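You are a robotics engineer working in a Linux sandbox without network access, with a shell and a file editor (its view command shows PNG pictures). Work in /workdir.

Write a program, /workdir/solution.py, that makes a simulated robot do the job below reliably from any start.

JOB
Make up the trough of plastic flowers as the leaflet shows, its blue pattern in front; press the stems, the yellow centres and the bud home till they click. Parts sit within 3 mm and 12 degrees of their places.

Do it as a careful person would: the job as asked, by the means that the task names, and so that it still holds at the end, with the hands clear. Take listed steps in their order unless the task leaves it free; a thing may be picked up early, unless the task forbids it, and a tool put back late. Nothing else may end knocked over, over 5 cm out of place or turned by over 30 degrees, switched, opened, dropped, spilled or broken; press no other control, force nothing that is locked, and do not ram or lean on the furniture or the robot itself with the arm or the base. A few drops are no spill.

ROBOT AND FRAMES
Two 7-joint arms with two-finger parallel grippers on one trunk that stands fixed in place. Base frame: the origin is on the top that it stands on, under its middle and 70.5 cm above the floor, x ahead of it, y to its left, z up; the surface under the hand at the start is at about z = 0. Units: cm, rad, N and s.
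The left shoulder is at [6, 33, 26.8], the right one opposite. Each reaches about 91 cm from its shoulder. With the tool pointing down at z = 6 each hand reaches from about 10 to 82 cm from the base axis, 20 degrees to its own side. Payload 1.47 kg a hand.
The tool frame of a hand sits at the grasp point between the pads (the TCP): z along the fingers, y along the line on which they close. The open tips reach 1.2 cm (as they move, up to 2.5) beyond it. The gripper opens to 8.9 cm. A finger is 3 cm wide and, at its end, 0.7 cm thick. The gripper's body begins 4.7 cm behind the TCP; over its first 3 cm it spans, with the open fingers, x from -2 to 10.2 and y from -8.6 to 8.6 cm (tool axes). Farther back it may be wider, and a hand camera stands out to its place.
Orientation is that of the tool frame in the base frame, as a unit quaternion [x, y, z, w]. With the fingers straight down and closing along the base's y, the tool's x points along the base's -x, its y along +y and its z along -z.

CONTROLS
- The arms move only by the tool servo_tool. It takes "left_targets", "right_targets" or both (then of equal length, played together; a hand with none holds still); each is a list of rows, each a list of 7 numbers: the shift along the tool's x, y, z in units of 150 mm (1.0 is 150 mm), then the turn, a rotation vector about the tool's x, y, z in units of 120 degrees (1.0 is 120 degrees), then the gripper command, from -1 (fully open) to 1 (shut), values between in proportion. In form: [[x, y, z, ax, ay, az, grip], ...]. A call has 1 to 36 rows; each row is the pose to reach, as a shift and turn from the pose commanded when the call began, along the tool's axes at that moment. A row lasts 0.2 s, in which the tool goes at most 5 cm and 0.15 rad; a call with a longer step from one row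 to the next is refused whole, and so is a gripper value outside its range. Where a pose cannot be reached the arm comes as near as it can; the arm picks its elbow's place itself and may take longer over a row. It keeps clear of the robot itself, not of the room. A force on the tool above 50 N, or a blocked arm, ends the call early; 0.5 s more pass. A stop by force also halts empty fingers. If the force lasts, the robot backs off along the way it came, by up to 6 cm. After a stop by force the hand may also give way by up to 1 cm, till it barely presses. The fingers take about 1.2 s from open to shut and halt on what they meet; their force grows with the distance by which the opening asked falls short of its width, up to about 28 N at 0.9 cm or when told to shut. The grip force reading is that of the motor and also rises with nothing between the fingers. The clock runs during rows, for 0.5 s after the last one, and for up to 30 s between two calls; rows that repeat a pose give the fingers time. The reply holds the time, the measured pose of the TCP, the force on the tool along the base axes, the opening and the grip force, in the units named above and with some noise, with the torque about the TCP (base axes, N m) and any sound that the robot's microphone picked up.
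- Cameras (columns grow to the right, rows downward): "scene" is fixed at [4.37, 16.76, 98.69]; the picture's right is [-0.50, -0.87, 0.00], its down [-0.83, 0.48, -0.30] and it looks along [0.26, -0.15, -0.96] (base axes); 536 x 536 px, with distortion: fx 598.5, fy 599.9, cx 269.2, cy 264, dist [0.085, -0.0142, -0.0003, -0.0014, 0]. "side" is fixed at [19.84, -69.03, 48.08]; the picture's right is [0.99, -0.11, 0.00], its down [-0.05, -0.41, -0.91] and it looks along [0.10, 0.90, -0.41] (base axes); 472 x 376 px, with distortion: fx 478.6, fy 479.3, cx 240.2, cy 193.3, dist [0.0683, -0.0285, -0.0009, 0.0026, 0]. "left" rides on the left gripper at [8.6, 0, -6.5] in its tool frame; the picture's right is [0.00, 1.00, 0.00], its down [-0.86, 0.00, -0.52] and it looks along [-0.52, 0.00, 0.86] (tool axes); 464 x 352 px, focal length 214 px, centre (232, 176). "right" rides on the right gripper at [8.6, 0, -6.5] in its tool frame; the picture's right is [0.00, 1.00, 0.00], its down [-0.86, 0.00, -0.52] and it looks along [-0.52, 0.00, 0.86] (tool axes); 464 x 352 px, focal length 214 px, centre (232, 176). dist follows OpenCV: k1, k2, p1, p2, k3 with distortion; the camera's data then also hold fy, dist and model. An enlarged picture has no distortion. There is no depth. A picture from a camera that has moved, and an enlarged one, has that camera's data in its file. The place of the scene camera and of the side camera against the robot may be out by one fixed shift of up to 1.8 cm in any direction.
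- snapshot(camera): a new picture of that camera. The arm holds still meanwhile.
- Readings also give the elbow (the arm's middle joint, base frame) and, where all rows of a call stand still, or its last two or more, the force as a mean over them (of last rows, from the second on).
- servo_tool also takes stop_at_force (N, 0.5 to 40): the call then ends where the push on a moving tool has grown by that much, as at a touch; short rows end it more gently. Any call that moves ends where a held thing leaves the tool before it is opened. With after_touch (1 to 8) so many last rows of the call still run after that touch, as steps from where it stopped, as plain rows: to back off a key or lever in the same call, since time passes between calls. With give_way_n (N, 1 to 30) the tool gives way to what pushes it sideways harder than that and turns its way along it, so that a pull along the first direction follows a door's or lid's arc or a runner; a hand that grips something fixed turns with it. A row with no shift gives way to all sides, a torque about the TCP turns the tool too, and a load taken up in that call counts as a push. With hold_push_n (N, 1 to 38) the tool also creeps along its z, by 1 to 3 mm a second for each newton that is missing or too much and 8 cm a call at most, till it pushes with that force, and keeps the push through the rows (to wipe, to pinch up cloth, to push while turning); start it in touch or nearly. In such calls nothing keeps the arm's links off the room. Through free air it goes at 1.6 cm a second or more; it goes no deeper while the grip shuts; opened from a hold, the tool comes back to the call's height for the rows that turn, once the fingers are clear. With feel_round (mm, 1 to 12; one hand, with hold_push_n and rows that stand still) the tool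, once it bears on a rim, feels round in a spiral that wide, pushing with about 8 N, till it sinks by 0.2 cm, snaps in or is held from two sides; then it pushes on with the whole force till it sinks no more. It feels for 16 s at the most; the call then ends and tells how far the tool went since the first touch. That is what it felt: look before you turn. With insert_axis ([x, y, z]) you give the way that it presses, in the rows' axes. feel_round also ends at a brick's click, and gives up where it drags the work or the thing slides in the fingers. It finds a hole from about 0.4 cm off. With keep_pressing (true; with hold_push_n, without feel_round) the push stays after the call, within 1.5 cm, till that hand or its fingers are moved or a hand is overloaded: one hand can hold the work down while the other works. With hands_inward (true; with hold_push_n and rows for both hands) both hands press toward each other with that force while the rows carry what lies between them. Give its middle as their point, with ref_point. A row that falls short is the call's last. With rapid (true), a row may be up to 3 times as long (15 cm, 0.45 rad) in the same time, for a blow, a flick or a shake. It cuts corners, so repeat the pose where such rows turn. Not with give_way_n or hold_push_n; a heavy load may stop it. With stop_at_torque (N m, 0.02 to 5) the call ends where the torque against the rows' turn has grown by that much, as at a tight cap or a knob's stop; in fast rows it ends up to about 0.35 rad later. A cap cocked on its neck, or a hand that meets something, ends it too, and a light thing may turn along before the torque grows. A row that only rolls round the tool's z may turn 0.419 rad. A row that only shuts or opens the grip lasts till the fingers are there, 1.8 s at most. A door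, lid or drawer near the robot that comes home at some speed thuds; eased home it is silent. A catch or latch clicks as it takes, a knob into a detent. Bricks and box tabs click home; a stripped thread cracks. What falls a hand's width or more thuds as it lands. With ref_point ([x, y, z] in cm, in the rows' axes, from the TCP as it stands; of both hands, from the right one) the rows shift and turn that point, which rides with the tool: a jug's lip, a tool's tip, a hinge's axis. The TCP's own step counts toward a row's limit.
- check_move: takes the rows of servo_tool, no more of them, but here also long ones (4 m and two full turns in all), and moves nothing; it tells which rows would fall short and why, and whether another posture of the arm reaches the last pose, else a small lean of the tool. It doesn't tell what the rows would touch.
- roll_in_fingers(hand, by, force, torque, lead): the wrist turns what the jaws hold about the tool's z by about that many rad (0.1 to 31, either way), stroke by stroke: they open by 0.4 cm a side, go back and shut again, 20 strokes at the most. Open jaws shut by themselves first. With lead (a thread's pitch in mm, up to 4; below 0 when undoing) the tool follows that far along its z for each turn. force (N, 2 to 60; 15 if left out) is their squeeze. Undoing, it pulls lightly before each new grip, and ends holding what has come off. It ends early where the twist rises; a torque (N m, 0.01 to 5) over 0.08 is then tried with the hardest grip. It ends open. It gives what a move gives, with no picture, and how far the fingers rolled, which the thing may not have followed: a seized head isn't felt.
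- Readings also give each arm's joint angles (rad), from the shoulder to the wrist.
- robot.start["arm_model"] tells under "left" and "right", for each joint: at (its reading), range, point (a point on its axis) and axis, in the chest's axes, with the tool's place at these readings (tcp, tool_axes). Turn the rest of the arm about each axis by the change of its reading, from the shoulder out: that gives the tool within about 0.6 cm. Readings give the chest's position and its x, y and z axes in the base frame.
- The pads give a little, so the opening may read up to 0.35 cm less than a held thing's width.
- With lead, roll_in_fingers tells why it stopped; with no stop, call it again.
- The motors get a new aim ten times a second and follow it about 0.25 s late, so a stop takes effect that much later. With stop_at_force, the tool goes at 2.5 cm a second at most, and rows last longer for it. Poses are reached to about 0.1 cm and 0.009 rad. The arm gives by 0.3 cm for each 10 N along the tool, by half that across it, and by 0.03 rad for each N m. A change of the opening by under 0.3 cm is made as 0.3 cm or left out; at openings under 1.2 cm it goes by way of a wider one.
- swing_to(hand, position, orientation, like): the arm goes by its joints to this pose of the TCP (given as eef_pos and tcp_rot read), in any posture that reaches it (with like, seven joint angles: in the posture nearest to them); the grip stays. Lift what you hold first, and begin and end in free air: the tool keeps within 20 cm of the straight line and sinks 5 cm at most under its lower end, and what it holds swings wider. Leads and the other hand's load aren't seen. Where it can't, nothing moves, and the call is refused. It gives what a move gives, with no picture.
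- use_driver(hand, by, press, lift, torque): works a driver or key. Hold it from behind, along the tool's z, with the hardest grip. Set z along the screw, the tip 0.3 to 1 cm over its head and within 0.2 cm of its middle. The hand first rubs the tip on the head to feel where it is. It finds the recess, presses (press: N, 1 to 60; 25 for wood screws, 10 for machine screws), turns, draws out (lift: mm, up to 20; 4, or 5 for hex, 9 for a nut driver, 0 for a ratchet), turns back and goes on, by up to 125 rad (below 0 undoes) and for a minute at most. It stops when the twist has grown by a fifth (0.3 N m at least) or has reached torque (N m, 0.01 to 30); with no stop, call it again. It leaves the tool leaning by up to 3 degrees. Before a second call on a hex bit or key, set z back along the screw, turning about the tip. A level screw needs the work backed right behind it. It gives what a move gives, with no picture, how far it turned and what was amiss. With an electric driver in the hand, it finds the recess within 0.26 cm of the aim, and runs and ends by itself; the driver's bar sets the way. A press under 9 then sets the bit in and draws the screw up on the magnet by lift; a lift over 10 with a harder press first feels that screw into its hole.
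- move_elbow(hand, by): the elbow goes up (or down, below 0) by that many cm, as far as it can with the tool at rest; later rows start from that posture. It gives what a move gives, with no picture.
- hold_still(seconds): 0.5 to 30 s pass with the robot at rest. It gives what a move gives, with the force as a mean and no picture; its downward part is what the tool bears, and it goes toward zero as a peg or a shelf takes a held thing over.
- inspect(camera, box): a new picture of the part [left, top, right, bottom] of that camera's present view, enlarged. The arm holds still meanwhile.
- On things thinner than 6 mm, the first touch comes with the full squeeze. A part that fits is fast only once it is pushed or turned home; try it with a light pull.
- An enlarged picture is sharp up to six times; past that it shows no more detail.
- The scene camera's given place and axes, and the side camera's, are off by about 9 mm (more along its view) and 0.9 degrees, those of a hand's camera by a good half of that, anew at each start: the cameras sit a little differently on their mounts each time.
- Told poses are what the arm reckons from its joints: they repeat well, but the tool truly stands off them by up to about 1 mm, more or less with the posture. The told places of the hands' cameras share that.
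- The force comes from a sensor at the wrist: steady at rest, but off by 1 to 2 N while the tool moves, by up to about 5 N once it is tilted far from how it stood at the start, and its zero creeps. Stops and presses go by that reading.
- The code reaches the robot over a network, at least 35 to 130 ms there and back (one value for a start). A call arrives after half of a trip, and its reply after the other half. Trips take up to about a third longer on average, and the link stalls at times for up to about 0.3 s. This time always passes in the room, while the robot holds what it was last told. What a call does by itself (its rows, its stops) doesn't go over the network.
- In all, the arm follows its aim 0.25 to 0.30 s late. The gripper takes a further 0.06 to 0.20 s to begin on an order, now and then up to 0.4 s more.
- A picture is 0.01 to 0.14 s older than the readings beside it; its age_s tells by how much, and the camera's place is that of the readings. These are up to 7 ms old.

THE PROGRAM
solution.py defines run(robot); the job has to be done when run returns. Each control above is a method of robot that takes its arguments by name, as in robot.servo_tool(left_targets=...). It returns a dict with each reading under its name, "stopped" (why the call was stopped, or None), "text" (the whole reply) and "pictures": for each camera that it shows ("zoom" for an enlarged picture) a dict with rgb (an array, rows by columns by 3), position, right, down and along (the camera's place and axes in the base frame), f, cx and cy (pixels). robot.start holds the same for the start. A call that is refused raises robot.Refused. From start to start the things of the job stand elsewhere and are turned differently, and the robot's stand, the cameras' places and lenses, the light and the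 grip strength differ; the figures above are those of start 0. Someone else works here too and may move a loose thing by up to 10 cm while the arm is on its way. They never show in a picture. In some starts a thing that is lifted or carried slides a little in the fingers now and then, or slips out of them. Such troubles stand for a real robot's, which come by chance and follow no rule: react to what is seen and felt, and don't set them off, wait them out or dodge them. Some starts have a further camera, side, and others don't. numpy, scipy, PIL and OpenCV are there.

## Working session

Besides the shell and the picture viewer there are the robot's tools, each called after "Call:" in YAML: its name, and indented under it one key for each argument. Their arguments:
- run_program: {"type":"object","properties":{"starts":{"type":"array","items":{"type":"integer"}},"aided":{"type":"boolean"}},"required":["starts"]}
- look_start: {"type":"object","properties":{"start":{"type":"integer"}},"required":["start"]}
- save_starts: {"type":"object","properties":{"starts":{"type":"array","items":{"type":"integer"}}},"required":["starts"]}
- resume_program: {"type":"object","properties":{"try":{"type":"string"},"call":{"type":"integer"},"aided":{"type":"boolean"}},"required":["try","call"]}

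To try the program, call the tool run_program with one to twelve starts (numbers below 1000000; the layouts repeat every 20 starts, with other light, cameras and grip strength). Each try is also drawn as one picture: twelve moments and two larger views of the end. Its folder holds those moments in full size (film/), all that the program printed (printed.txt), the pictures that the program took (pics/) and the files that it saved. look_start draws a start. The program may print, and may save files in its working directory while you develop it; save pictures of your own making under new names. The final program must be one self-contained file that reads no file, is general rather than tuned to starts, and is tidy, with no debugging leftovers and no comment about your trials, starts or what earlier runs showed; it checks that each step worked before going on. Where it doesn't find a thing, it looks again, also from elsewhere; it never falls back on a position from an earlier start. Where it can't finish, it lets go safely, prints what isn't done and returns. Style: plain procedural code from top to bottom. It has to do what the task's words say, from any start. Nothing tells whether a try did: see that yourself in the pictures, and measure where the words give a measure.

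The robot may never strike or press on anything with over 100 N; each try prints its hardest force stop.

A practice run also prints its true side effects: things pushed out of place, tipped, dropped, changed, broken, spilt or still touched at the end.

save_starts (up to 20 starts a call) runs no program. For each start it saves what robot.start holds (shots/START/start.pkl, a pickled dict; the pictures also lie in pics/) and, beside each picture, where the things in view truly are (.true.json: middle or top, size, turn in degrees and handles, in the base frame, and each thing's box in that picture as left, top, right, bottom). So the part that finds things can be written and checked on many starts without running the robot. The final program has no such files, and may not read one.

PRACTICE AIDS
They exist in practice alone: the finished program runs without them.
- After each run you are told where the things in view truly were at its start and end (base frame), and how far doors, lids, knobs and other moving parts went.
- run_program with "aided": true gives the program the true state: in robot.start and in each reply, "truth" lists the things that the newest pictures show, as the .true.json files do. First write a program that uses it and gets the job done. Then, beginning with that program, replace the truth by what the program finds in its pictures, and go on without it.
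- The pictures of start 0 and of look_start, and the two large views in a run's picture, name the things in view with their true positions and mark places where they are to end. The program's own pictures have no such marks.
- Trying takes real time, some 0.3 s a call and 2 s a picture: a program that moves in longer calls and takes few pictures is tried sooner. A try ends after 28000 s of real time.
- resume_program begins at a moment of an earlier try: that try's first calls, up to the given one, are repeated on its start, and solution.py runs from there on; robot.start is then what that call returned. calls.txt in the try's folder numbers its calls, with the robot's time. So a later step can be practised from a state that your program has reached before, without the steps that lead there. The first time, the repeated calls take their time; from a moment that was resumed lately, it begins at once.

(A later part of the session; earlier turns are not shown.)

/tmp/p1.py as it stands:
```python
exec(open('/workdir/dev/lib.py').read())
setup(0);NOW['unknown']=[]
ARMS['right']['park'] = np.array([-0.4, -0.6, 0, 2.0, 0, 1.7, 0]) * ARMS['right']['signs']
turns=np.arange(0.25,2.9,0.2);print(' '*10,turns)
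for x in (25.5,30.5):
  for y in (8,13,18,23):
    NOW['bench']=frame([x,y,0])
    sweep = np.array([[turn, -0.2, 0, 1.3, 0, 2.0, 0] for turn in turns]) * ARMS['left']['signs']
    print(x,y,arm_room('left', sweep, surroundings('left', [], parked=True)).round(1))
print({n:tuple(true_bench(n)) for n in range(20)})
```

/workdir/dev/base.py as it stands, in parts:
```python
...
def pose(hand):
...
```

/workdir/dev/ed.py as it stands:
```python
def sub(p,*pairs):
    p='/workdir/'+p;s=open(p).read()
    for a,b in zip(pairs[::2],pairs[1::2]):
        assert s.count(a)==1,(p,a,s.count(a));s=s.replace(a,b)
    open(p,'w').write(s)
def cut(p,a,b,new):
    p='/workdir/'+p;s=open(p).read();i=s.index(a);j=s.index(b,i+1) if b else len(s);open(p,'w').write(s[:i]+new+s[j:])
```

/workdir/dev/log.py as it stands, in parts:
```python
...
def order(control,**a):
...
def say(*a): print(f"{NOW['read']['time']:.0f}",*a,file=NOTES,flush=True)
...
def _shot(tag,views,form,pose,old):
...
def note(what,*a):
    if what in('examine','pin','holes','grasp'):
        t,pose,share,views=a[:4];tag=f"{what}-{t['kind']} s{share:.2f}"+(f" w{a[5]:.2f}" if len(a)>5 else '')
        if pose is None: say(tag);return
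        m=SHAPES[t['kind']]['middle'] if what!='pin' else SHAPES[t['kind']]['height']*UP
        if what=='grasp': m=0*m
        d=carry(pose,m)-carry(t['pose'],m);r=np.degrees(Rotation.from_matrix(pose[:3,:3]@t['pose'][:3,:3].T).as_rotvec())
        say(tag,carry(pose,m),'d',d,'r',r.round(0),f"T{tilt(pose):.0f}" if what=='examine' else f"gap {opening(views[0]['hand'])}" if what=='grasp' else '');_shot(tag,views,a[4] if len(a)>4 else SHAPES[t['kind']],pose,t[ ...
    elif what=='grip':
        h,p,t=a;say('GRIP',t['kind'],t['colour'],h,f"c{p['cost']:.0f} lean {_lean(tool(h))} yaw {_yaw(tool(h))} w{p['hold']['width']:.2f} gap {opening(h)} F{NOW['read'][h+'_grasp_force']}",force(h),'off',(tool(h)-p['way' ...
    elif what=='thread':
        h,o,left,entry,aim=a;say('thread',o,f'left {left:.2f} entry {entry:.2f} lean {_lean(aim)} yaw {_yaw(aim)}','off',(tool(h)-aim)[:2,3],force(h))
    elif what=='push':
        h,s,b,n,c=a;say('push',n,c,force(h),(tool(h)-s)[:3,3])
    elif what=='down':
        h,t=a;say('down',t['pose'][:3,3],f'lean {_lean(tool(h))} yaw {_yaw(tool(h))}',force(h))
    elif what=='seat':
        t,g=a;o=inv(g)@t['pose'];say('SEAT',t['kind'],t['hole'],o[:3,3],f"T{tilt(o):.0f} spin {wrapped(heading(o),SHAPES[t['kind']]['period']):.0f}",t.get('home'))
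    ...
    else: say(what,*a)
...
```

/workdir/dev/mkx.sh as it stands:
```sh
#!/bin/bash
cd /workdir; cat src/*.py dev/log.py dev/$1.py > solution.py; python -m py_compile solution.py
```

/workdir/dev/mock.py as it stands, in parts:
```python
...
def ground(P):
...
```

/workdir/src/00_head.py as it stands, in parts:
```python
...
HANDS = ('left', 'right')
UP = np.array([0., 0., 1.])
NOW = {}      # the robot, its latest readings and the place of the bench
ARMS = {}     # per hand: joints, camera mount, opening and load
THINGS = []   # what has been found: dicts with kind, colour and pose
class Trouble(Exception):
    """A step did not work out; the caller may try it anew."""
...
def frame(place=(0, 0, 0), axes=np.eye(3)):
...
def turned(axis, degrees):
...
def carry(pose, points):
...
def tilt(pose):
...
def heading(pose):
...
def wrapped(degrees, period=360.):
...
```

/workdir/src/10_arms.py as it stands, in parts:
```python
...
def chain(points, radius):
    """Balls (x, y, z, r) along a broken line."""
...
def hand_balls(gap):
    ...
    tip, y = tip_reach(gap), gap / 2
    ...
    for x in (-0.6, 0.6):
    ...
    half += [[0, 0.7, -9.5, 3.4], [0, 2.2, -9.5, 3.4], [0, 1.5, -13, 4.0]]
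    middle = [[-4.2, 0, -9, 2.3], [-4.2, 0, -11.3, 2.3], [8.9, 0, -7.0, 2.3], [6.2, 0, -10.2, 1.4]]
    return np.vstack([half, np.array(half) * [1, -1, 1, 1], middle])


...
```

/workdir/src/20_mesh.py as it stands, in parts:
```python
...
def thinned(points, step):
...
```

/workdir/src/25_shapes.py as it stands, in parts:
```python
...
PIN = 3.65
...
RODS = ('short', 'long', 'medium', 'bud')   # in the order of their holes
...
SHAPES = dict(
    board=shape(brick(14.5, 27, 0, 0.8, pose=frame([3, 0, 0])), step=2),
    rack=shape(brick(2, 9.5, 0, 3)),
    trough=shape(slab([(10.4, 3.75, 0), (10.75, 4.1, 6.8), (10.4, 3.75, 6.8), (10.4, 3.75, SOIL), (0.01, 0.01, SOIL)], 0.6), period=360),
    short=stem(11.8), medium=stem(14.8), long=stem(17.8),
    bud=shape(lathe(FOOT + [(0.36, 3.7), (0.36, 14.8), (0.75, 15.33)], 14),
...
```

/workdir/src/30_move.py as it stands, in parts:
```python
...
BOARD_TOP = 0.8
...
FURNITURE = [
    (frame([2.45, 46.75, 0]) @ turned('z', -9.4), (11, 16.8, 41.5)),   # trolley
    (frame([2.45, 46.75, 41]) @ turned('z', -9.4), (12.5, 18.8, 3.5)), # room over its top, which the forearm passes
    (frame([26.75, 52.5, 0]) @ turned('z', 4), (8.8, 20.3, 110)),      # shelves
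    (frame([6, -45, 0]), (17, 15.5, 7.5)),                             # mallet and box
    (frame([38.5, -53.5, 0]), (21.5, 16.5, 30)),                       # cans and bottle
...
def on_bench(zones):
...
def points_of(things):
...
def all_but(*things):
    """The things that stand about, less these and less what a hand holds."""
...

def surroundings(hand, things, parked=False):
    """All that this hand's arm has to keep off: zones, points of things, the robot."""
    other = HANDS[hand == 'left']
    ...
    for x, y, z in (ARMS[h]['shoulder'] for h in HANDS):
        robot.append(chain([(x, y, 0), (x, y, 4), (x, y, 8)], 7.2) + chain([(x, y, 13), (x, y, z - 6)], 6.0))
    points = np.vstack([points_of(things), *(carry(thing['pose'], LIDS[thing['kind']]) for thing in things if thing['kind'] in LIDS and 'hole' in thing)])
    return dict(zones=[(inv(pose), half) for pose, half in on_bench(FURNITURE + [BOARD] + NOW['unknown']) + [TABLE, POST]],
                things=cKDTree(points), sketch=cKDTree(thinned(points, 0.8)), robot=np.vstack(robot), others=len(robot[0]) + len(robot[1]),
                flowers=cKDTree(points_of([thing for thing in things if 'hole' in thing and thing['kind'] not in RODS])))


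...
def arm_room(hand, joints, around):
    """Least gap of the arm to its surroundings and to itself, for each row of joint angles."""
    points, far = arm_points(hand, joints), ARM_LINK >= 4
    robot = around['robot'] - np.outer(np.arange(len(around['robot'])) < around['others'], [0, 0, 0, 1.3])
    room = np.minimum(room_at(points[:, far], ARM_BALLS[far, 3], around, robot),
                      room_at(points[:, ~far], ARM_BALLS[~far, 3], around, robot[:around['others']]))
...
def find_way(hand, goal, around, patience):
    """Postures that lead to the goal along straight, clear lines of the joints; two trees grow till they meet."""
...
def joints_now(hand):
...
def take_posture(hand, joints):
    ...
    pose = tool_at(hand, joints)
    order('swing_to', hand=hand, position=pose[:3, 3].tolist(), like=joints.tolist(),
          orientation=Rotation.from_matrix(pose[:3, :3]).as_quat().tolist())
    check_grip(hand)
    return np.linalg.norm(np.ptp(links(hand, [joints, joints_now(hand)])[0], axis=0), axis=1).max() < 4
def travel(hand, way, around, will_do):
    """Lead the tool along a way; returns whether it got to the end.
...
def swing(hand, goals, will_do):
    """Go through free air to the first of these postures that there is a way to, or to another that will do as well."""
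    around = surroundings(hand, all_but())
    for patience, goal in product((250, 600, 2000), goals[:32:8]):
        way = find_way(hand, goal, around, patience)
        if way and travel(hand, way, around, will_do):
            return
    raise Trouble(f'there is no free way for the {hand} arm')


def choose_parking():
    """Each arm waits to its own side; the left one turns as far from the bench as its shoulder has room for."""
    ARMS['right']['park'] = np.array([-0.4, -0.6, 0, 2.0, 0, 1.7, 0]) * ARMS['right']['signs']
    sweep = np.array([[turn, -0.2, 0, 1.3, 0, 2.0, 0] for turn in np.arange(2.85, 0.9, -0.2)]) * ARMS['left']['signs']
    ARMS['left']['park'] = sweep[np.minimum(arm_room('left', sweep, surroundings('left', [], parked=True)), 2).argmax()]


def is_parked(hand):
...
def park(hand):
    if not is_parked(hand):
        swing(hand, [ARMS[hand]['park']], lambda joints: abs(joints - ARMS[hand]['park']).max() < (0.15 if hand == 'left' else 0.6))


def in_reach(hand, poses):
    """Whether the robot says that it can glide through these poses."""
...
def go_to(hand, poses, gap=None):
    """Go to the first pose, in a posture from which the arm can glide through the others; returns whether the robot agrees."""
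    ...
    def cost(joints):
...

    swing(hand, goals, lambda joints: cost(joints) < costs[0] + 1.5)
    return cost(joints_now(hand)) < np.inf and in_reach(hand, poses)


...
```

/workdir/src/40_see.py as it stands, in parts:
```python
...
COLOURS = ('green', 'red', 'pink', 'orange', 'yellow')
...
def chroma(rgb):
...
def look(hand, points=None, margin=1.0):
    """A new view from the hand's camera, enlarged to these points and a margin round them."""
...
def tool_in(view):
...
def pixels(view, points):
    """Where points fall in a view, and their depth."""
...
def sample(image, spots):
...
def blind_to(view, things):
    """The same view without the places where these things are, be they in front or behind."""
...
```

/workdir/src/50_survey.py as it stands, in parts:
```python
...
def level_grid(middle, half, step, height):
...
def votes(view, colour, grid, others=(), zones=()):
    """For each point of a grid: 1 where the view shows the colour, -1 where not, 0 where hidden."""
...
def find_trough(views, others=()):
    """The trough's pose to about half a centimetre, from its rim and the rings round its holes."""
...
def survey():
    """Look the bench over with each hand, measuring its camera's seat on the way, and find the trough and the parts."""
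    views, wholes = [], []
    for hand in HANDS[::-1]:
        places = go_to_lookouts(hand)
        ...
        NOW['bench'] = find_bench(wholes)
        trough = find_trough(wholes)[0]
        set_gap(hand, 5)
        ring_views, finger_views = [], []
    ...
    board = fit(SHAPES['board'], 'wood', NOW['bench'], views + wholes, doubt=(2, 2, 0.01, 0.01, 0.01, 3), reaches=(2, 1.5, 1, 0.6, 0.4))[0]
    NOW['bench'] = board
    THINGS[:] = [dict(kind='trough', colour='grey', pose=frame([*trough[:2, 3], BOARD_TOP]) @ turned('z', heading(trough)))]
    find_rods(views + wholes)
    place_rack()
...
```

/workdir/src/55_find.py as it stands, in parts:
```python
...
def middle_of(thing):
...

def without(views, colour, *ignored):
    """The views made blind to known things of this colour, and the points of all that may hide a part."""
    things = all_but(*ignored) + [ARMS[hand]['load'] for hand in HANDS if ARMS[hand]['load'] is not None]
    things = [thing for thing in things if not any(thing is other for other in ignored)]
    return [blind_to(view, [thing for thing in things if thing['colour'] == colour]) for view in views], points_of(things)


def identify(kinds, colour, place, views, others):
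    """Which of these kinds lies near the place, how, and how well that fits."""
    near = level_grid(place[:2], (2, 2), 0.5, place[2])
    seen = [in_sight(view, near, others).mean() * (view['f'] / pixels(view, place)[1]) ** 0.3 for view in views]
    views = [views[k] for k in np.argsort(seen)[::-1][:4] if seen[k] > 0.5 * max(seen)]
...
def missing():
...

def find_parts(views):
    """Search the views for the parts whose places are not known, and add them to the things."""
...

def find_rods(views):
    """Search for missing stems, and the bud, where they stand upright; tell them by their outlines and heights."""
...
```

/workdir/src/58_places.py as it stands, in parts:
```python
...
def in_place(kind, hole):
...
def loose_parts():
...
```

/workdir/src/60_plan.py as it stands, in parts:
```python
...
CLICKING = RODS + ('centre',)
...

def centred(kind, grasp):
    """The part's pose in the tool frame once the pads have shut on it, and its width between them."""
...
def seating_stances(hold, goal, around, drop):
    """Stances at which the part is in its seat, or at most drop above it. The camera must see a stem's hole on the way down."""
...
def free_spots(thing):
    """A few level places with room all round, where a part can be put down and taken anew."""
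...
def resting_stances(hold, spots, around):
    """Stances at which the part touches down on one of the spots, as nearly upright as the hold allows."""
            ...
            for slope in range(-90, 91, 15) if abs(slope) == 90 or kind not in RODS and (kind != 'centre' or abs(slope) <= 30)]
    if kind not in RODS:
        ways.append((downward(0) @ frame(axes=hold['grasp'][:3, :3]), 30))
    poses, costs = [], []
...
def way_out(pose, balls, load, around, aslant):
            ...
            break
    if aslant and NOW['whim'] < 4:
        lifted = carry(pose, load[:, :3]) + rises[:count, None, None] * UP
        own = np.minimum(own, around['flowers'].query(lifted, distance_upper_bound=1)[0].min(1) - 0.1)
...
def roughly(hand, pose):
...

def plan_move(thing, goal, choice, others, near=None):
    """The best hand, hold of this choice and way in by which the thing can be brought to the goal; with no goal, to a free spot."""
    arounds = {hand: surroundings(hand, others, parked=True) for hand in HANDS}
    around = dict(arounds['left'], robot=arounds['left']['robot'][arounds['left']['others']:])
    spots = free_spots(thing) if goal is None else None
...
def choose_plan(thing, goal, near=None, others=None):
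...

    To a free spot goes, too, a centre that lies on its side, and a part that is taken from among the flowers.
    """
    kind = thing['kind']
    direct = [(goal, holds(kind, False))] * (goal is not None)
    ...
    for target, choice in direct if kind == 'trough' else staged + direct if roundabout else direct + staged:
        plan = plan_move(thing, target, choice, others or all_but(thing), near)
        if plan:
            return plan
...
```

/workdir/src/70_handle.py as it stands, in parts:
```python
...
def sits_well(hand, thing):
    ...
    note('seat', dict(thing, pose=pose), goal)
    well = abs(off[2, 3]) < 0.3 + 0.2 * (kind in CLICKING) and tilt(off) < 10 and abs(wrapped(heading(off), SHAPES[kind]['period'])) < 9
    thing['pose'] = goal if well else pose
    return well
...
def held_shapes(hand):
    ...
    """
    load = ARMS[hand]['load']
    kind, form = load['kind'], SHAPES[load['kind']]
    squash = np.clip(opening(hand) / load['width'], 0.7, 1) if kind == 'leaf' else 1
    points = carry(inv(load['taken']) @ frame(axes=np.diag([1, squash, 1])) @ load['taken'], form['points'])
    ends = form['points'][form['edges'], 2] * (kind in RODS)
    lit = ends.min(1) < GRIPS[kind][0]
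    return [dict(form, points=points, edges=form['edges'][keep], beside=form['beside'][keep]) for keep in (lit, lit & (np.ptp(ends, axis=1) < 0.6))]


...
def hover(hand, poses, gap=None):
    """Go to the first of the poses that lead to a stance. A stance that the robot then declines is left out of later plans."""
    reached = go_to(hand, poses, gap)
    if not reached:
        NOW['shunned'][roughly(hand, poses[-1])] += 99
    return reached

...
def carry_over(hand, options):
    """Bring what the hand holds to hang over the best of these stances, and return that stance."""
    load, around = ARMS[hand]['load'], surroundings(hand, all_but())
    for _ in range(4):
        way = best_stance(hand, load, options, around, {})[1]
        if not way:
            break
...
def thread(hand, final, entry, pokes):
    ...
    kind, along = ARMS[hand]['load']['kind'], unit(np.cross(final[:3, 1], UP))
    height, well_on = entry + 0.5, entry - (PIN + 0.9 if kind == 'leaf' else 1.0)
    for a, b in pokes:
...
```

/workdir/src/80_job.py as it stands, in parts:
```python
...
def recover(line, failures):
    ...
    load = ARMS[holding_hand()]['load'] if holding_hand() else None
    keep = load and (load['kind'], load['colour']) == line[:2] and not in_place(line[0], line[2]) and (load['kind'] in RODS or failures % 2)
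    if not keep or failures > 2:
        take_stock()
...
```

```bash
cd /workdir && export OMP_NUM_THREADS=1 OPENBLAS_NUM_THREADS=1 && cat > /tmp/e1.py <<'E'
exec(open('/workdir/dev/ed.py').read())
sub('src/10_arms.py',
 "middle = [[-4.2, 0, -9, 2.3], [-4.2, 0, -11.3, 2.3], [8.9, 0, -7.0, 2.3], [6.2, 0, -10.2, 1.4]]",
 "middle = [[-4.2, 0, -9, 2.3], [-4.2, 0, -11.3, 2.3], [2.2, 0, -5.3, 0.9], [4.5, 0, -9, 1.5], [8.9, 0, -7.0, 2.3], [6.2, 0, -10.2, 1.4]]")
sub('src/30_move.py',
 "    (frame([2.45, 46.75, 41]) @ turned('z', -9.4), (12.5, 18.8, 3.5)), # room over its top, which the forearm passes",
 "    (frame([2.45, 46.75, 43]) @ turned('z', -9.4), (12.5, 18.8, 1.5)), # room over its top, which the forearm passes",
 "def surroundings(hand, things, parked=False):\n    \"\"\"All that this hand's arm has to keep off: zones, points of things, the robot.\"\"\"",
 "def surroundings(hand, things, parked=False, margin=0.):\n    \"\"\"All that this hand's arm has to keep off: zones, points of things, and the robot with a margin.\"\"\"",
 "        robot.append(chain([(x, y, 0), (x, y, 4), (x, y, 8)], 7.2) + chain([(x, y, 13), (x, y, z - 6)], 6.0))",
 "        robot.append([(x, y, height, 7.9 if height < 3 else 8.5) for height in np.linspace(0, z - 3, 10)])",
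 "things=cKDTree(points), sketch=cKDTree(thinned(points, 0.8)), robot=np.vstack(robot), others=len(robot[0]) + len(robot[1]),",
 "things=cKDTree(points), sketch=cKDTree(thinned(points, 0.8)),\n                robot=np.vstack(robot) + [0, 0, 0, margin], others=len(robot[0]) + len(robot[1]),",
 "    robot = around['robot'] - np.outer(np.arange(len(around['robot'])) < around['others'], [0, 0, 0, 1.3])\n",
 "    robot = around['robot'] - [0, 0, 0, 1.3]\n",
 """    order('swing_to', hand=hand, position=pose[:3, 3].tolist(), like=joints.tolist(),
          orientation=Rotation.from_matrix(pose[:3, :3]).as_quat().tolist())
""",
 """    with suppress(Trouble):
        order('swing_to', hand=hand, position=pose[:3, 3].tolist(), like=joints.tolist(),
              orientation=Rotation.from_matrix(pose[:3, :3]).as_quat().tolist())
""",
 """or to another that will do as well.\"\"\"
    around = surroundings(hand, all_but())
    for patience, goal in product((250, 600, 2000), goals[:32:8]):
        way = find_way(hand, goal, around, patience)
        if way and travel(hand, way, around, will_do):
            return
    raise Trouble(f'there is no free way for the {hand} arm')
""",
 """or to another that will do as well; returns whether it did.\"\"\"
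    around = surroundings(hand, all_but())
    ways = (find_way(hand, goal, around, patience) for patience, goal in product((250, 600, 2000), goals[:32:8]))
    return any(way and travel(hand, way, around, will_do) for way in ways)
""",
 """    sweep = np.array([[turn, -0.2, 0, 1.3, 0, 2.0, 0] for turn in np.arange(2.85, 0.9, -0.2)]) * ARMS['left']['signs']
    ARMS['left']['park'] = sweep[np.minimum(arm_room('left', sweep, surroundings('left', [], parked=True)), 2).argmax()]
""",
 """    sweep = np.array([[turn, -0.2, 0, 1.3, 0, 2.0, 0] for turn in np.arange(0.85, 2.9, 0.2)]) * ARMS['left']['signs']
    room = arm_room('left', sweep, surroundings('left', [], parked=True))
    ARMS['left']['park'] = sweep[np.flatnonzero(np.r_[True, (np.minimum.accumulate(room) > 1.3)[1:]])[-1]]
""",
 """    if not is_parked(hand):
        swing(hand, [ARMS[hand]['park']], lambda joints: abs(joints - ARMS[hand]['park']).max() < (0.15 if hand == 'left' else 0.6))
""",
 """    goal, play = ARMS[hand]['park'], 0.15 if hand == 'left' else 0.6
    if not is_parked(hand) and not swing(hand, [goal], lambda joints: abs(joints - goal).max() < play):
        raise Trouble(f'the {hand} arm cannot get out of the way')
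""",
 """    swing(hand, goals, lambda joints: cost(joints) < costs[0] + 1.5)
    return cost(joints_now(hand)) < np.inf and in_reach(hand, poses)
""",
 """    return swing(hand, goals, lambda joints: cost(joints) < costs[0] + 1.5) and cost(joints_now(hand)) < np.inf and in_reach(hand, poses)
""")
sub('src/50_survey.py',
 "    views, wholes = [], []\n", "    views, wholes, trough = [], [], None\n",
 "        trough = find_trough(wholes)[0]\n", "        trough = find_trough(wholes)[0] if trough is None else trough\n",
 "    NOW['bench'] = board\n", "    NOW['bench'] = board\n    choose_parking()\n")
E
python /tmp/e1.py && python /tmp/p1.py | head -9; grep -n "swing(\|\['pose'\] *=\|pose=" src/[3-8]*.py | head -50; grep -n "swing(" dev/mock.py dev/log.py
```

```text
           [0.25 0.45 0.65 0.85 1.05 1.25 1.45 1.65 1.85 2.05 2.25 2.45 2.65 2.85]
25.5 8 [ 0.6  2.4  4.   4.   4.   3.9  2.4  0.8 -0.7 -2.  -2.6 -2.8 -2.4 -1.2]
25.5 13 [1.5 2.8 4.  4.  4.  4.  4.  4.  4.  2.9 1.8 1.2 1.  1. ]
25.5 18 [4.  3.2 4.  4.  4.  4.  4.  4.  4.  4.  4.  4.  4.  4. ]
25.5 23 [4. 4. 4. 4. 4. 4. 4. 4. 4. 4. 4. 4. 4. 4.]
30.5 8 [4.  4.  4.  4.  4.  4.  4.  2.8 1.9 1.6 1.4 1.6 2.5 3.8]
30.5 13 [4.  4.  4.  4.  4.  4.  4.  4.  4.  4.  4.  3.9 3.9 4. ]
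30.5 18 [4. 4. 4. 4. 4. 4. 4. 4. 4. 4. 4. 4. 4. 4.]
30.5 23 [4. 4. 4. 4. 4. 4. 4. 4. 4. 4. 4. 4. 4. 4.]
src/30_move.py:304:def swing(hand, goals, will_do):
src/30_move.py:325:    if not is_parked(hand) and not swing(hand, [goal], lambda joints: abs(joints - goal).max() < play):
src/30_move.py:349:    return swing(hand, goals, lambda joints: cost(joints) < costs[0] + 1.5) and cost(joints_now(hand)) < np.inf and in_reach(hand, poses)
src/50_survey.py:173:    THINGS[:] = [dict(kind='trough', colour='grey', pose=frame([*trough[:2, 3], BOARD_TOP]) @ turned('z', heading(trough)))]
src/55_find.py:144:                THINGS.append(dict(kind=kind, colour=colour, pose=pose, share=found))
src/55_find.py:167:            THINGS.append(dict(kind=kinds[k], colour='green', pose=fits[slot][k][0]))
src/55_find.py:176:    THINGS.append(dict(kind='rack', colour='wood', pose=frame([*places.mean(0)[:2], BOARD_TOP]) @ turned('z', np.degrees(np.arctan2(-along[0], along[1])))))
src/58_places.py:54:    return [dict(kind=kind, colour=colour, pose=seat(kind, hole)[0]) for kind, colour, hole in lines if not in_place(kind, hole)]
src/70_handle.py:8:        thing['pose'] = step @ thing['pose']
src/70_handle.py:83:    thing.update(pose=pose, examined=True)
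src/70_handle.py:100:    note('seat', dict(thing, pose=pose), goal)
src/70_handle.py:102:    thing['pose'] = goal if well else pose
src/70_handle.py:174:        note('grasp', dict(load, pose=load['grasp']), best[0], best[1], [blind], form, best[2])
src/70_handle.py:288:    load['pose'] = tool(hand) @ load['grasp']
src/70_handle.py:305:        load['pose'] = goal
src/70_handle.py:307:        load['pose'] = resting(kind, frame(load['pose'][:3, 3]) @ turned('z', heading(load['pose'])))
src/70_handle.py:378:    thing['pose'] = seat(thing['kind'], thing['hole'])[0]
src/80_job.py:57:    load.update(hole=hole, pose=seat(kind, hole)[0], presses=0, home=kind in CLICKING and NOW['clicks'] > clicks, done=False)
```

```bash
cd /workdir && export OMP_NUM_THREADS=1 OPENBLAS_NUM_THREADS=1 && cat > /tmp/e2.py <<'E'
exec(open('/workdir/dev/ed.py').read())
cut('src/55_find.py','def without(views','def identify(','''def without(views, colour, *ignored):
    """The views made blind to what the hand holds and to known things of this colour; and the points of all that may hide a part."""
    things, blind = all_but(*ignored), []
    for view in views:
        load = ARMS[view['hand']]['load']
        held = [dict(load, pose=tool_in(view) @ load['grasp'])] if load else []
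        blind.append(blind_to(view, held + [thing for thing in things if thing['colour'] == colour]))
    return blind, points_of(things)


''')
cut('src/55_find.py','def find_parts(views','def find_rods(','''def search_grid(middle, half):
    grid = level_grid(middle[:2], half, 0.25, 0)
    return grid + (ground(grid) + 0.9)[..., None] * UP


def strange_colour(views, colour, grid):
    """For each point of a grid, how plainly the views show this colour there though no known thing accounts for it."""
    blind, others = without(views, colour)
    ballots = np.array([votes(view, colour, grid, others, on_bench(FURNITURE)) for view in blind])
    vivid = [np.linalg.norm(chroma(sample(view['smooth'], pixels(view, grid)[0])), axis=2) for view in blind]
    share = (np.maximum(ballots, 0) * np.clip(1.5 * np.array(vivid), 0, 1)).sum(0) / (abs(ballots).sum(0) + 0.5)
    free = np.min([np.linalg.norm(grid[..., :2] - ARMS[hand]['shoulder'][:2], axis=2) for hand in HANDS], axis=0) > 7
    return ndimage.gaussian_filter(share * free, 2)


def add_part(kinds, colour, views, grid, share):
    """Add to the things the part that lies where the colour is plainest, if it is one; returns the places that are dealt with."""
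    place = peak = grid.reshape(-1, 3)[share.argmax()]
    for _ in range(4):
        weights = share ** 2 * (np.linalg.norm(grid[..., :2] - place[:2], axis=2) < 2.5)
        place = np.tensordot(weights, grid, 2) / weights.sum()
    kind, pose, found = identify(kinds, colour, place, *without(views, colour))
    if found <= 0.55:
        return np.array([place, peak])
    THINGS.append(dict(kind=kind, colour=colour, pose=pose))
    return np.vstack([place, peak, points_of(THINGS[-1:])[:-1]])


def find_parts(views):
    """Search the views for the parts whose places are not known."""
    grid = search_grid(NOW['bench'][:3, 3], (26, 38))
    for colour in [colour for colour in COLOURS if colour in dict.fromkeys(own for _, own in missing())]:
        share = strange_colour(views, colour, grid)
        for _ in range(24):
            kinds = sorted({kind for kind, own in missing() if own == colour})
            if not kinds or share.max() < 0.2:
                break
            spent = add_part(kinds, colour, views, grid, share)
            share[cKDTree(spent[:, :2]).query(grid[..., :2], distance_upper_bound=1.3)[0] < 1.3] = 0


def find_moved(hand, place):
    """Look for parts that have been moved to the board round this place; returns whether there are any."""
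    grid, known = search_grid(place, (7, 7)), len(THINGS)
    views = [look(hand, grid[::8, ::8].reshape(-1, 3))]
    for colour in COLOURS:
        kinds = sorted({thing['kind'] for thing in loose_parts() if thing['colour'] == colour} - set(RODS))
        share = strange_colour(views, colour, grid) * (ground(grid) == BOARD_TOP)
        if kinds and share.max() > 0.45:
            add_part(kinds, colour, views, grid, share)
        note('moved', colour, share.max(), grid.reshape(-1, 3)[share.argmax()], THINGS[known:], views)
    return len(THINGS) > known


''')
sub('src/55_find.py',"    for colour in [colour for colour in COLOURS if colour in dict.fromkeys(own for _, own in missing())]:\n",
 "    for colour in sorted({own for _, own in missing()}, key=COLOURS.index):\n")
sub('src/70_handle.py',
 "    thing.update(pose=pose, examined=True)\n","    thing.update(pose=pose, examined=True)\n    find_moved(hand, middle_of(thing))\n",
 "    well = abs(off[2, 3]) < 0.3 + 0.2 * (kind in CLICKING) and tilt(off) < 10 and abs(wrapped(heading(off), SHAPES[kind]['period'])) < 9\n",
 "    spin = abs(wrapped(heading(off), SHAPES[kind]['period']))\n    well = abs(off[2, 3]) < 0.3 + 0.2 * (kind in CLICKING) and tilt(off) < 10 and spin < (11 if NOW['whim'] else 9)\n",
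 "entry - (PIN + 0.9 if kind == 'leaf' else 1.0)","entry - (PIN + 1.9 if kind == 'leaf' else 1.0)",
 """A stance that the robot then declines is left out of later plans.\"\"\"
    reached = go_to(hand, poses, gap)
    if not reached:
        NOW['shunned'][roughly(hand, poses[-1])] += 99
""","""A stance that it cannot get to is shunned in later plans.\"\"\"
    reached = go_to(hand, poses, gap)
    if not reached:
        NOW['shunned'][roughly(hand, poses[-1])] += 50
""",
 """    load, around = ARMS[hand]['load'], surroundings(hand, all_but())
    kind = load['kind']
    pose = carry_over(hand, resting_stances(load, free_spots(load), around) if goal is None else seating_stances(load, goal, around, 0))
""","""    load = ARMS[hand]['load']
    kind = load['kind']
    for _ in range(3):
        around = surroundings(hand, all_but())
        pose = carry_over(hand, resting_stances(load, free_spots(load), around) if goal is None else seating_stances(load, goal, around, 0))
        if goal is not None or not find_moved(hand, carry(pose @ load['grasp'], SHAPES[kind]['middle'])):
            break
""")
sub('src/60_plan.py',
 "def plan_move(thing, goal, choice, others, near=None):","def plan_move(thing, goal, choice, others, near, margin):",
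 "    arounds = {hand: surroundings(hand, others, parked=True) for hand in HANDS}\n    around = dict(","    arounds = {hand: surroundings(hand, others, True, margin) for hand in HANDS}\n    around = dict(",
 "        plan = plan_move(thing, target, choice, others or all_but(thing), near)\n","        plan = plan_move(thing, target, choice, others or all_but(thing), near, 1.0 if others else 0.)\n",
 """    To a free spot goes, too, a centre that lies on its side, and a part that is taken from among the flowers.
""","""    To a free spot goes, too, a centre that lies on its side, and a part that is taken from among the flowers.
    With others, the plan is only a forecast for the time when these stand about, and keeps well off the robot.
""")
sub('dev/log.py',"    elif what=='grip':","""    elif what=='moved':
        c,s,p,new,views=a
        if s>0.3:
            say('MOVED?',c,f'{s:.2f}',p,[(t['kind'],t['colour'],middle_of(t),round(tilt(t['pose']))) for t in new])
            _shot(f'moved-{c}',without(views,c)[0],SHAPES['centre'],frame(p),frame(p))
    elif what=='grip':""")
E
python /tmp/e2.py && grep -n "'share'\|share=" src/*.py dev/mock.py dev/log.py dev/why.py | head; sed -n '/^def free_spots/,/^def way_out/p' src/60_plan.py | head -5; grep -n "without(" src/*.py
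```

```text
def free_spots(thing):
    """A few level places with room all round, where a part can be put down and taken anew."""
    size = SHAPES[thing['kind']]['radius']
    grid = carry(NOW['bench'], level_grid((1, 0), (13, 24), 1, 0).reshape(-1, 3))
    rim = ground(grid[:, None] + (size + 1) * np.array([[1, 0, 0], [-1, 0, 0], [0, 1, 0], [0, -1, 0]]))
src/55_find.py:87:def without(views, colour, *ignored):
src/55_find.py:130:    blind, others = without(views, colour)
src/55_find.py:144:    kind, pose, found = identify(kinds, colour, place, *without(views, colour))
src/55_find.py:180:    blind, others = without(views, 'green')
src/70_handle.py:70:    blind, others = without(views, colour, thing)
src/70_handle.py:134:    views, others = without(look_round(hand, pin, 'green', [stem], margin=2.2), 'green', stem)
src/80_job.py:139:        blind, others = without(views, thing['colour'], thing)
```

```bash
cd /workdir && export OMP_NUM_THREADS=1 OPENBLAS_NUM_THREADS=1 && cat > /tmp/e3.py <<'E'
exec(open('/workdir/dev/ed.py').read())
sub('src/55_find.py',"(ground(grid) == BOARD_TOP)","(abs(ground(grid) - BOARD_TOP) < 0.3)")
sub('src/60_plan.py',
 "    size = SHAPES[thing['kind']]['radius']\n","    size = min(SHAPES[thing['kind']]['radius'], 3 if hard_put() else np.inf)\n",
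 "    if kind not in RODS:\n        ways.append(","    if kind not in RODS or hard_put():\n        ways.append(",
 "    if aslant and NOW['whim'] < 4:\n","    if aslant and not hard_put():\n",
 "def centred(kind, grasp):","""def hard_put():
    \"\"\"Whether the step at hand has failed so often that rougher means are called for.\"\"\"
    return NOW['whim'] >= 4


def centred(kind, grasp):""")
sub('src/80_job.py',
 "    keep = load and (load['kind'], load['colour']) == line[:2] and not in_place(line[0], line[2]) and (load['kind'] in RODS or failures % 2)\n",
 "    wanted = load and (load['kind'], load['colour']) == line[:2] and not in_place(line[0], line[2])\n    keep = wanted and (failures != 4 if load['kind'] in RODS else failures % 2)\n")
E
python /tmp/e3.py && sed -n 1,200p dev/mock.py
```

```text
"""Kinematic stand-in with a flat-colour renderer, for dry runs: mock.py start [seed]"""
import sys,pickle,runpy,numpy as np,os,glob,json,cv2,time
from scipy.spatial.transform import Rotation as Rot
os.chdir('/workdir')
G=runpy.run_path(os.environ.get('SOL','solution.py'))['run'].__globals__
for k in 'frame turned shifted inv carry unit tilt heading SHAPES LENS postures tip_reach pads brick lathe HOLES hand_balls apart PIN wrapped'.split(): globals()[k]=G[k]
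N=int(sys.argv[1]);rng=np.random.default_rng(int(sys.argv[2]) if len(sys.argv)>2 else N)
st=pickle.load(open(f'shots/{N}/start.pkl','rb'))
T={}
for f in glob.glob(f'shots/{N}/pics/*.true.json'):
    for t in json.load(open(f))['things']: T[(t['name'],tuple(t['centre']))]=t
T=list(T.values());c=[t for t in T if t['name']=='long green stem'][0]['centre'];B=frame([c[0]-13.5,c[1]+2.5,0])
RGB=dict(green=(70,135,60),red=(190,45,45),pink=(215,100,160),orange=(225,120,40),yellow=(225,195,50),white=(215,215,210),wood=(175,152,112),dark=(40,42,40),black=(20,20,20),line=(130,125,105),ring=(78,76,68),table=(48,56,52))
def ground(P):
    q=carry(inv(B),P);return np.where((abs(q[...,0]-3)<14.5)&(abs(q[...,1])<27),.8,0)
def rest(kind,pose):
    P=carry(pose,SHAPES[kind]['cloud']);return shifted(pose,[0,0,(ground(P)-P[:,2]).max()])
W=[]
def add(kind,colour,pose): W.append(dict(kind=kind,colour=colour,pose=pose));return W[-1]
add('rack','wood',B@frame([13.5,0,.8]))
for k,y in(('medium',7.5),('short',2.5),('long',-2.5),('bud',-7.5)): add(k,'green',B@frame([13.5,y,.8]))
for t in T:
    n=t['name'];kind=[k for k in('trough','leaf','calyx','large','small','centre','stem') if k in n][0]
    if kind=='stem': continue
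    col=[k for k in('red','pink','orange','yellow','white') if k in n] or ['green']
    s=-1 if t['centre'][0]<B[0,3] else 1
    R=turned('y',s*t['tilt'])@turned('z',t['yaw']) if kind!='centre' else turned('z',t['yaw'])@turned('y',90)
    if kind=='leaf' and t['tilt']: R=turned('z',t['yaw'])@turned('x',t['tilt'])
    w=add(kind,col[0],rest(kind,frame(t['centre'])@R@frame(-SHAPES[kind]['middle'])))
    if kind=='trough': TR=w
EXTRA=pickle.load(open('dev/extra.pkl','rb')).get(N,[]) if os.path.exists('dev/extra.pkl') else []
for P in EXTRA: add('centre','yellow',P)
while sum(w['kind']=='centre' for w in W)<3:
    p=np.r_[B[:2,3]+rng.uniform([-16,-15],[-7,18]),1]
    pts=np.vstack([carry(w['pose'],SHAPES[w['kind']]['cloud']) for w in W])
    if np.linalg.norm(pts[:,:2]-p[:2],axis=1).min()>2 and np.hypot(p[0]-6,p[1]-33)>10 and p[0]>11 and abs(p[0]-B[0,3]+11.5)>1.2: add('centre','yellow',rest('centre',frame(p)@turned('z',rng.uniform(0,360))@turned('y',90)@frame([0,0,-1])))
def tris(pieces,size=9):
    t=np.vstack([p[f] for p,f in pieces]);out=[]
    while len(t):
        l=np.linalg.norm(t-np.roll(t,1,1),axis=2);k=l.argmax(1);ar=np.linalg.norm(np.cross(t[:,1]-t[:,0],t[:,2]-t[:,0]),axis=1);big=(l.max(1)>size)
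        out.append(t[~big&(ar>1e-5)]);t=t[big&(ar>1e-3)];k=k[big&(ar>1e-3)];i=np.arange(len(t));a,b,c=t[i,k],t[i,k-1],t[i,k-2];m=(a+b)/2
        t=np.r_[np.stack([a,m,c],1),np.stack([m,b,c],1)]
    return np.vstack(out)
MESH={k:[(tris(v['pieces'],2.5),None,0)] for k,v in SHAPES.items() if k not in('trough','board')}
MESH['rack']=[(tris(brick(2,9.5,0,3),2),None,-1)]
tt=tris(SHAPES['trough']['pieces'],2);soil=abs(tt[:,:,2]-6.2).max(1)<.01
MESH['trough']=[(tt[~soil],None,-.5),(tt[soil],'wood',-1.2)]+[(tris(lathe([(a,0),(b,0)]))+h,c,.2) for h in HOLES for a,b,c in((.01,.52,'black'),(.52,.62,'line'),(.62,.8,'ring'))]
MESH['bud'].append((tris(lathe([(0.8, 15.93), (0.98, 16.64), (0.81, 17.62), (0.19, 18.54), (0.01, 18.54)])),'white',0))
MOUNT={h:frame(rng.normal(0,.35,3),Rot.from_rotvec(rng.normal(0,.005,3)).as_matrix()) for h in('left','right')}
class Mock:
    Refused=type('Refused',(Exception,),{})
    def __init__(s):
        s.start=st;s.r={k:v for k,v in st.items() if k not in('pictures','arm_model')};s.held={'left':None,'right':None};s.pics=0;s.calls=0
        s.P={h:frame(st[h+'_eef_pos'],Rot.from_quat(st[h+'_tcp_rot']).as_matrix()) for h in s.held};s.cmd=dict(s.P);s.gap={h:8.87 for h in s.held};s.F={h:0 for h in s.held};s.warned=set()
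    def reply(s,stopped=None,text=''):
        s.calls+=1;r=dict(s.r,stopped=stopped,text=text)
        for h,P in s.P.items():
            r[h+'_eef_pos']=list(P[:3,3].round(2));r[h+'_tcp_rot']=list(Rot.from_matrix(P[:3,:3]).as_quat().round(3));r[h+'_finger_gap']=s.gap[h];r[h+'_contact_force']=[0,0,s.F[h]];r[h+'_grasp_force']=20. if s.held[h] else 0.1
        return r
    def warn(s,t):
        if t[:30] not in s.warned: s.warned.add(t[:30]);print('   MOCK',round(s.r['time']),t)
    def put(s,h,P,like,swing=0):
        Q=postures(h,P,960) if swing else G['led'](h,like,G['straight'](s.P[h],P,1.5)+[P])[-1]
        if not swing and (G['spare'](Q,G['ARMS'][h]['range']).min()<0 or apart(G['tool_at'](h,Q[0]),P)[0]>.1): s.warn(f'LIMIT {h} {P[:3,3]} {Q[0].round(2)}')
        if not len(Q): s.warn(f'UNREACHABLE {h} {P[:3,3]}');return
        q=Q[np.argmin(((Q-like)**2).sum(1))];s.r[h+'_joint angles']=list(q);s.P[h]=P
        if abs(q-like).max()>.7: s.warn(f'JUMP {h} {P[:3,3]}')
        if s.held[h]: s.held[h]['pose']=P@s.held[h]['g']
    def swing_to(s,hand,position,orientation,like=None):
        s.cmd[hand]=frame(position,Rot.from_quat(orientation).as_matrix());s.put(hand,s.cmd[hand],np.array(like),1);s.r['time']+=3;return s.reply()
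    def slip(s,hand):
        w=s.held[hand]
        if w and rng.random()<float(os.environ.get('SLIP',0)):
            s.held[hand]=None;s.gap[hand]=.1;R=[turned('z',0),turned('x',180)][rng.random()<float(os.environ.get('FLIP',0))] if w['kind'] in('leaf','calyx','large','small') else turned('y',90)
            while 1:
                w['pose']=rest(w['kind'],frame(np.r_[B[:2,3]+rng.uniform([-14,-22],[14,22]),1])@turned('z',rng.uniform(0,360))@R@frame(-SHAPES[w['kind']]['middle']))
                if G['cKDTree'](s.pts(w)[:,:2]).query(carry(w['pose'],SHAPES[w['kind']]['cloud'])[:,:2])[0].min()>.3: break
            print('   MOCK slip',w['kind'],w['pose'][:3,3],round(tilt(w['pose'])))
    def pts(s,*but): return np.vstack([carry(w['pose'],SHAPES[w['kind']]['cloud']) for w in W if not any(w is b for b in but)])
    def floor(s,w,pose):
        """height of the origin at which w comes to rest straight below, and what it sits on"""
        k=w['kind'];o=pose[:3,3]
        if tilt(pose)<8:
            if k in('short','medium','long','bud'):
                for hole in carry(TR['pose'],HOLES):
                    if np.linalg.norm(hole[:2]-o[:2])<.2: return hole[2]-2.5+(0 if w.get('snapped') else .14),'hole'
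            for u in W:
                if u['kind'] in('short','medium','long') and u is not w and tilt(u['pose'])<8 and k!='trough':
                    d=np.linalg.norm(u['pose'][:2,3]-o[:2]);top=u['pose'][2,3]+SHAPES[u['kind']]['height']
                    if d<.14 or (d<.4 and o[2]<top-.3):
                        if k=='leaf': return u['pose'][2,3]+4.06,u
                        return top-PIN+dict(calyx=0,large=1.16,small=1.76,centre=2.36 if w.get('snapped') else 2.5)[k],u
                    if d<.9 and o[2]>top-.3: return top,'pin top'
        return rest(k,pose)[2,3],None
    def depth(s,h,P):
        w=s.held[h]
        if w: pose=P@w['g'];return s.floor(w,pose)[0]-pose[2,3],w
        if s.gap[h]<.3:
            tip=carry(P,[0,0,tip_reach(0)])
            for u in W:
                if u['kind'] in('short','medium','long','bud','centre') and tilt(u['pose'])<8 and np.linalg.norm(u['pose'][:2,3]-tip[:2])<.8 and 0<u['pose'][2,3]+SHAPES[u['kind']]['height']-tip[2]<4 and not(u['kind']!='centre' and any(v['kind']=='centre' and np.linalg.norm(v['pose'][:2,3]-tip[:2])<.8 for v in W)): return u['pose'][2,3]+SHAPES[u['kind']]['height']-tip[2],u
        return -1,None
    def servo_tool(s,left_targets=None,right_targets=None,stop_at_force=None,**kw):
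        stopped=None;text=''
        for h,rows in(('left',left_targets),('right',right_targets)):
            if rows is None: continue
            assert 1<=len(rows)<=36
            P0=s.cmd[h];last=np.zeros(7);F0=s.F[h]
            for row in map(np.array,rows):
                assert np.linalg.norm((row-last)[:3])*15<=5.001 and np.linalg.norm((row-last)[3:6])*2.0944<=0.15 and abs(row[6])<=1,((row-last)*[15,15,15,2.09,2.09,2.09,1],row,len(rows));last=row
                P=s.cmd[h]=P0@frame(row[:3]*15,Rot.from_rotvec(row[3:6]*2.0944).as_matrix());s.r['time']+=.2
                d,w=s.depth(h,P)
                if d*13>float(os.environ.get('SNAP',20)) and not w.get('snapped') and s.floor(w,w['pose'])[1] is not None and w['kind'] in('short','medium','long','bud','centre'):
                    w['snapped']=True;text='heard: snap'
                    if not s.held[h]: w['pose']=shifted(w['pose'],[0,0,-.14])
                    d,w=s.depth(h,P)
                s.F[h]=max(d,0)*13;s.put(h,shifted(P,[0,0,max(d,0)]),np.array(s.r[h+'_joint angles']))
                if stop_at_force and s.F[h]-F0>stop_at_force: stopped='the force';break
            want=min((1-row[6])*4.45,8.87);w=s.held[h]
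            if w and want>s.gap[h]+.05:
                s.held[h]=None;z,on=s.floor(w,w['pose']);fall=w['pose'][2,3]-z;w['pose']=shifted(w['pose'],[0,0,-fall]);s.F[h]=0;s.cmd[h]=s.P[h]
                if on is None and (tilt(w['pose'])<100 and w['kind'] in('leaf','calyx','large','small') or tilt(w['pose'])<36): w['pose']=rest(w['kind'],frame(w['pose'][:3,3])@turned('z',heading(w['pose'])))
                if fall>3.2 or on=='pin top': s.warn(f"DROP {w['kind']} {fall:.1f} {on if not isinstance(on,dict) else ''}")
                w=None
            if not w:
                for u in W:
                    q=carry(inv(s.P[h])@u['pose'],SHAPES[u['kind']]['cloud']);tip=tip_reach(want)
                    q=q[(abs(q[:,0])<1.45)&(q[:,2]<tip-.1)&(q[:,2]>tip-4)&(abs(q[:,1])<s.gap[h]/2+.1)]
                    if len(q)>3 and np.ptp(q[:,1])>want and want<s.gap[h]:
                        u['g']=shifted(inv(s.P[h])@u['pose'],[0,-(q[:,1].max()+q[:,1].min())/2,0]);s.held[h]=u;u['pose']=s.P[h]@u['g'];want=np.ptp(q[:,1]);break
                s.gap[h]=want
            b=hand_balls(s.gap[h]);p=carry(s.P[h],b[:,:3]);room=min((G['cKDTree'](s.pts(s.held[h])).query(p)[0]-b[:,3]).min(),(p[:,2]-b[:,3]-ground(p)).min())
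            if room<-.08 and s.gap[h]>.3: s.warn(f'TOUCH {h} {s.P[h][:3,3]} {room:.2f}')
            s.r['time']+=.5
            if len(rows)>12 and not stop_at_force: s.slip(h)
        return s.reply(stopped,text)
    def check_move(s,**k): return dict(text='every row is in reach')
    def hold_still(s,seconds): s.r['time']+=seconds;return s.reply()
    def render(s,h,box):
        s.pics+=1;k=min(464/(box[2]-box[0]),352/(box[3]-box[1]));size=(round((box[2]-box[0])*k),round((box[3]-box[1])*k));f=213.5*k;c=(np.array([232,176])-box[:2])*k
        told=s.P[h]@LENS;E=inv(told@MOUNT[h]);im=np.full((size[1]*2,size[0]*2,3),RGB['table'],np.uint8)
        def paint(items):
            t=np.vstack([i[0] for i in items]);col=np.vstack([np.tile(RGB[i[1]],(len(i[0]),1)) for i in items]);bias=np.concatenate([np.full(len(i[0]),i[2]) for i in items])
            n=unit(np.cross(t[:,1]-t[:,0],t[:,2]-t[:,0]));col=col*(.65+.35*abs(n[:,2:]));q=carry(E,t);ok=q[:,:,2].min(1)>1;q,col,bias=q[ok],col[ok],bias[ok]
            u=(q[:,:,:2]/q[:,:,2:]*f+c)*2-.5;ok=(u.max(1)>0).all(1)&(u.min(1)<np.array(size)*2).all(1);d=np.linalg.norm(q.mean(1),axis=1)-bias
            u=np.round(np.clip(u,-1e5,1e5)*16).astype(np.int32)
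            for i in np.flatnonzero(ok)[np.argsort(-d[ok])]: cv2.fillConvexPoly(im,u[i],col[i].tolist(),shift=4)
        paint([(carry(B,BT),'wood',0)])
        paint([(carry(w['pose'],t),c_ or w['colour'],b) for w in W for t,c_,b in MESH[w['kind']]]+[(carry(s.P[h],tris(pads(s.gap[h])['pieces'],1.5)),'dark',0)])
        im=cv2.GaussianBlur(cv2.resize(im,size,interpolation=cv2.INTER_AREA).astype(np.float32),(0,0),.6)+rng.normal(0,2,(*size[::-1],3))
        im=np.clip(im,0,255).astype(np.uint8)
        if os.environ.get('PICS'): cv2.imwrite(f'/tmp/mock_{s.pics:03d}.png',im[:,:,::-1])
        return dict(rgb=im,position=told[:3,3],right=told[:3,0],down=told[:3,1],along=told[:3,2],f=f,cx=c[0],cy=c[1])
    def inspect(s,camera,box):
        assert 0<=box[0]<box[2]<=464 and 0<=box[1]<box[3]<=352,box
        return dict(pictures=dict(zoom=s.render(camera,box)))
    def snapshot(s,camera): return dict(pictures={camera:s.render(camera,[0,0,464,352]) if camera in s.P else st['pictures'][camera]})
BT=tris(SHAPES['board']['pieces'],8)
for h in MOUNT: print('   MOCK mount',h,LENS[:3,:3]@MOUNT[h][:3,3],np.degrees(Rot.from_matrix(MOUNT[h][:3,:3]).as_rotvec()))
os.makedirs(f'/tmp/mock{N}',exist_ok=True);os.chdir(f'/tmp/mock{N}');os.system('rm -f n_*');G['NOTES']=open('notes.txt','w');m=Mock();t=time.time();G['run'](m)
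bad=0
for w in W:
    if w['kind'] in('rack','trough'): continue
    z,on=m.floor(w,w['pose']);rel=inv(TR['pose'])@w['pose'];spin=wrapped(heading(rel)-60*(w['kind']=='leaf'),SHAPES[w['kind']]['period'])
    if on is None or abs(z-w['pose'][2,3])>.05 or abs(spin)>8 or (SHAPES[w['kind']]['period']==15 and not w.get('snapped')): bad+=1;print('   MOCK not home',w['kind'],w['colour'],rel[:3,3],round(spin))
print(f'MOCK start {N}: {bad} bad, robot time {m.r["time"]:.0f}, pics {m.pics}, calls {m.calls}, cpu {time.time()-t:.0f}, trough {TR["pose"][:3,3]} {heading(TR["pose"]):.0f}')
```

```bash
cd /workdir && export OMP_NUM_THREADS=1 OPENBLAS_NUM_THREADS=1 && bash dev/mkx.sh t11 && (SLIP=0.02 timeout 570 python dev/mock.py 19 > /tmp/m19.txt 2>&1 & timeout 570 python dev/mock.py 4 > /tmp/m4.txt 2>&1; wait); tail -12 /tmp/m19.txt /tmp/m4.txt; grep -h "MOVED\|TROUBLE" /tmp/mock19/notes.txt /tmp/mock4/notes.txt | head -20; tail -n 2 /tmp/mock19/notes.txt /tmp/mock4/notes.txt
```

```text
71 TROUBLE the left hand cannot get over the bench
922 TROUBLE no green calyx is in sight and within reach
==> /tmp/mock19/notes.txt <==
1696 push 5 True [ 0.    0.   19.78] [ 0.    0.   -0.14]
1710 END swings 57

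==> /tmp/mock4/notes.txt <==
922 SEAT calyx 2 [ 0.01  0.01 -0.01] T0 spin -0 False
922 TROUBLE no green calyx is in sight and within reach
tail: option used in invalid context -- 1
```

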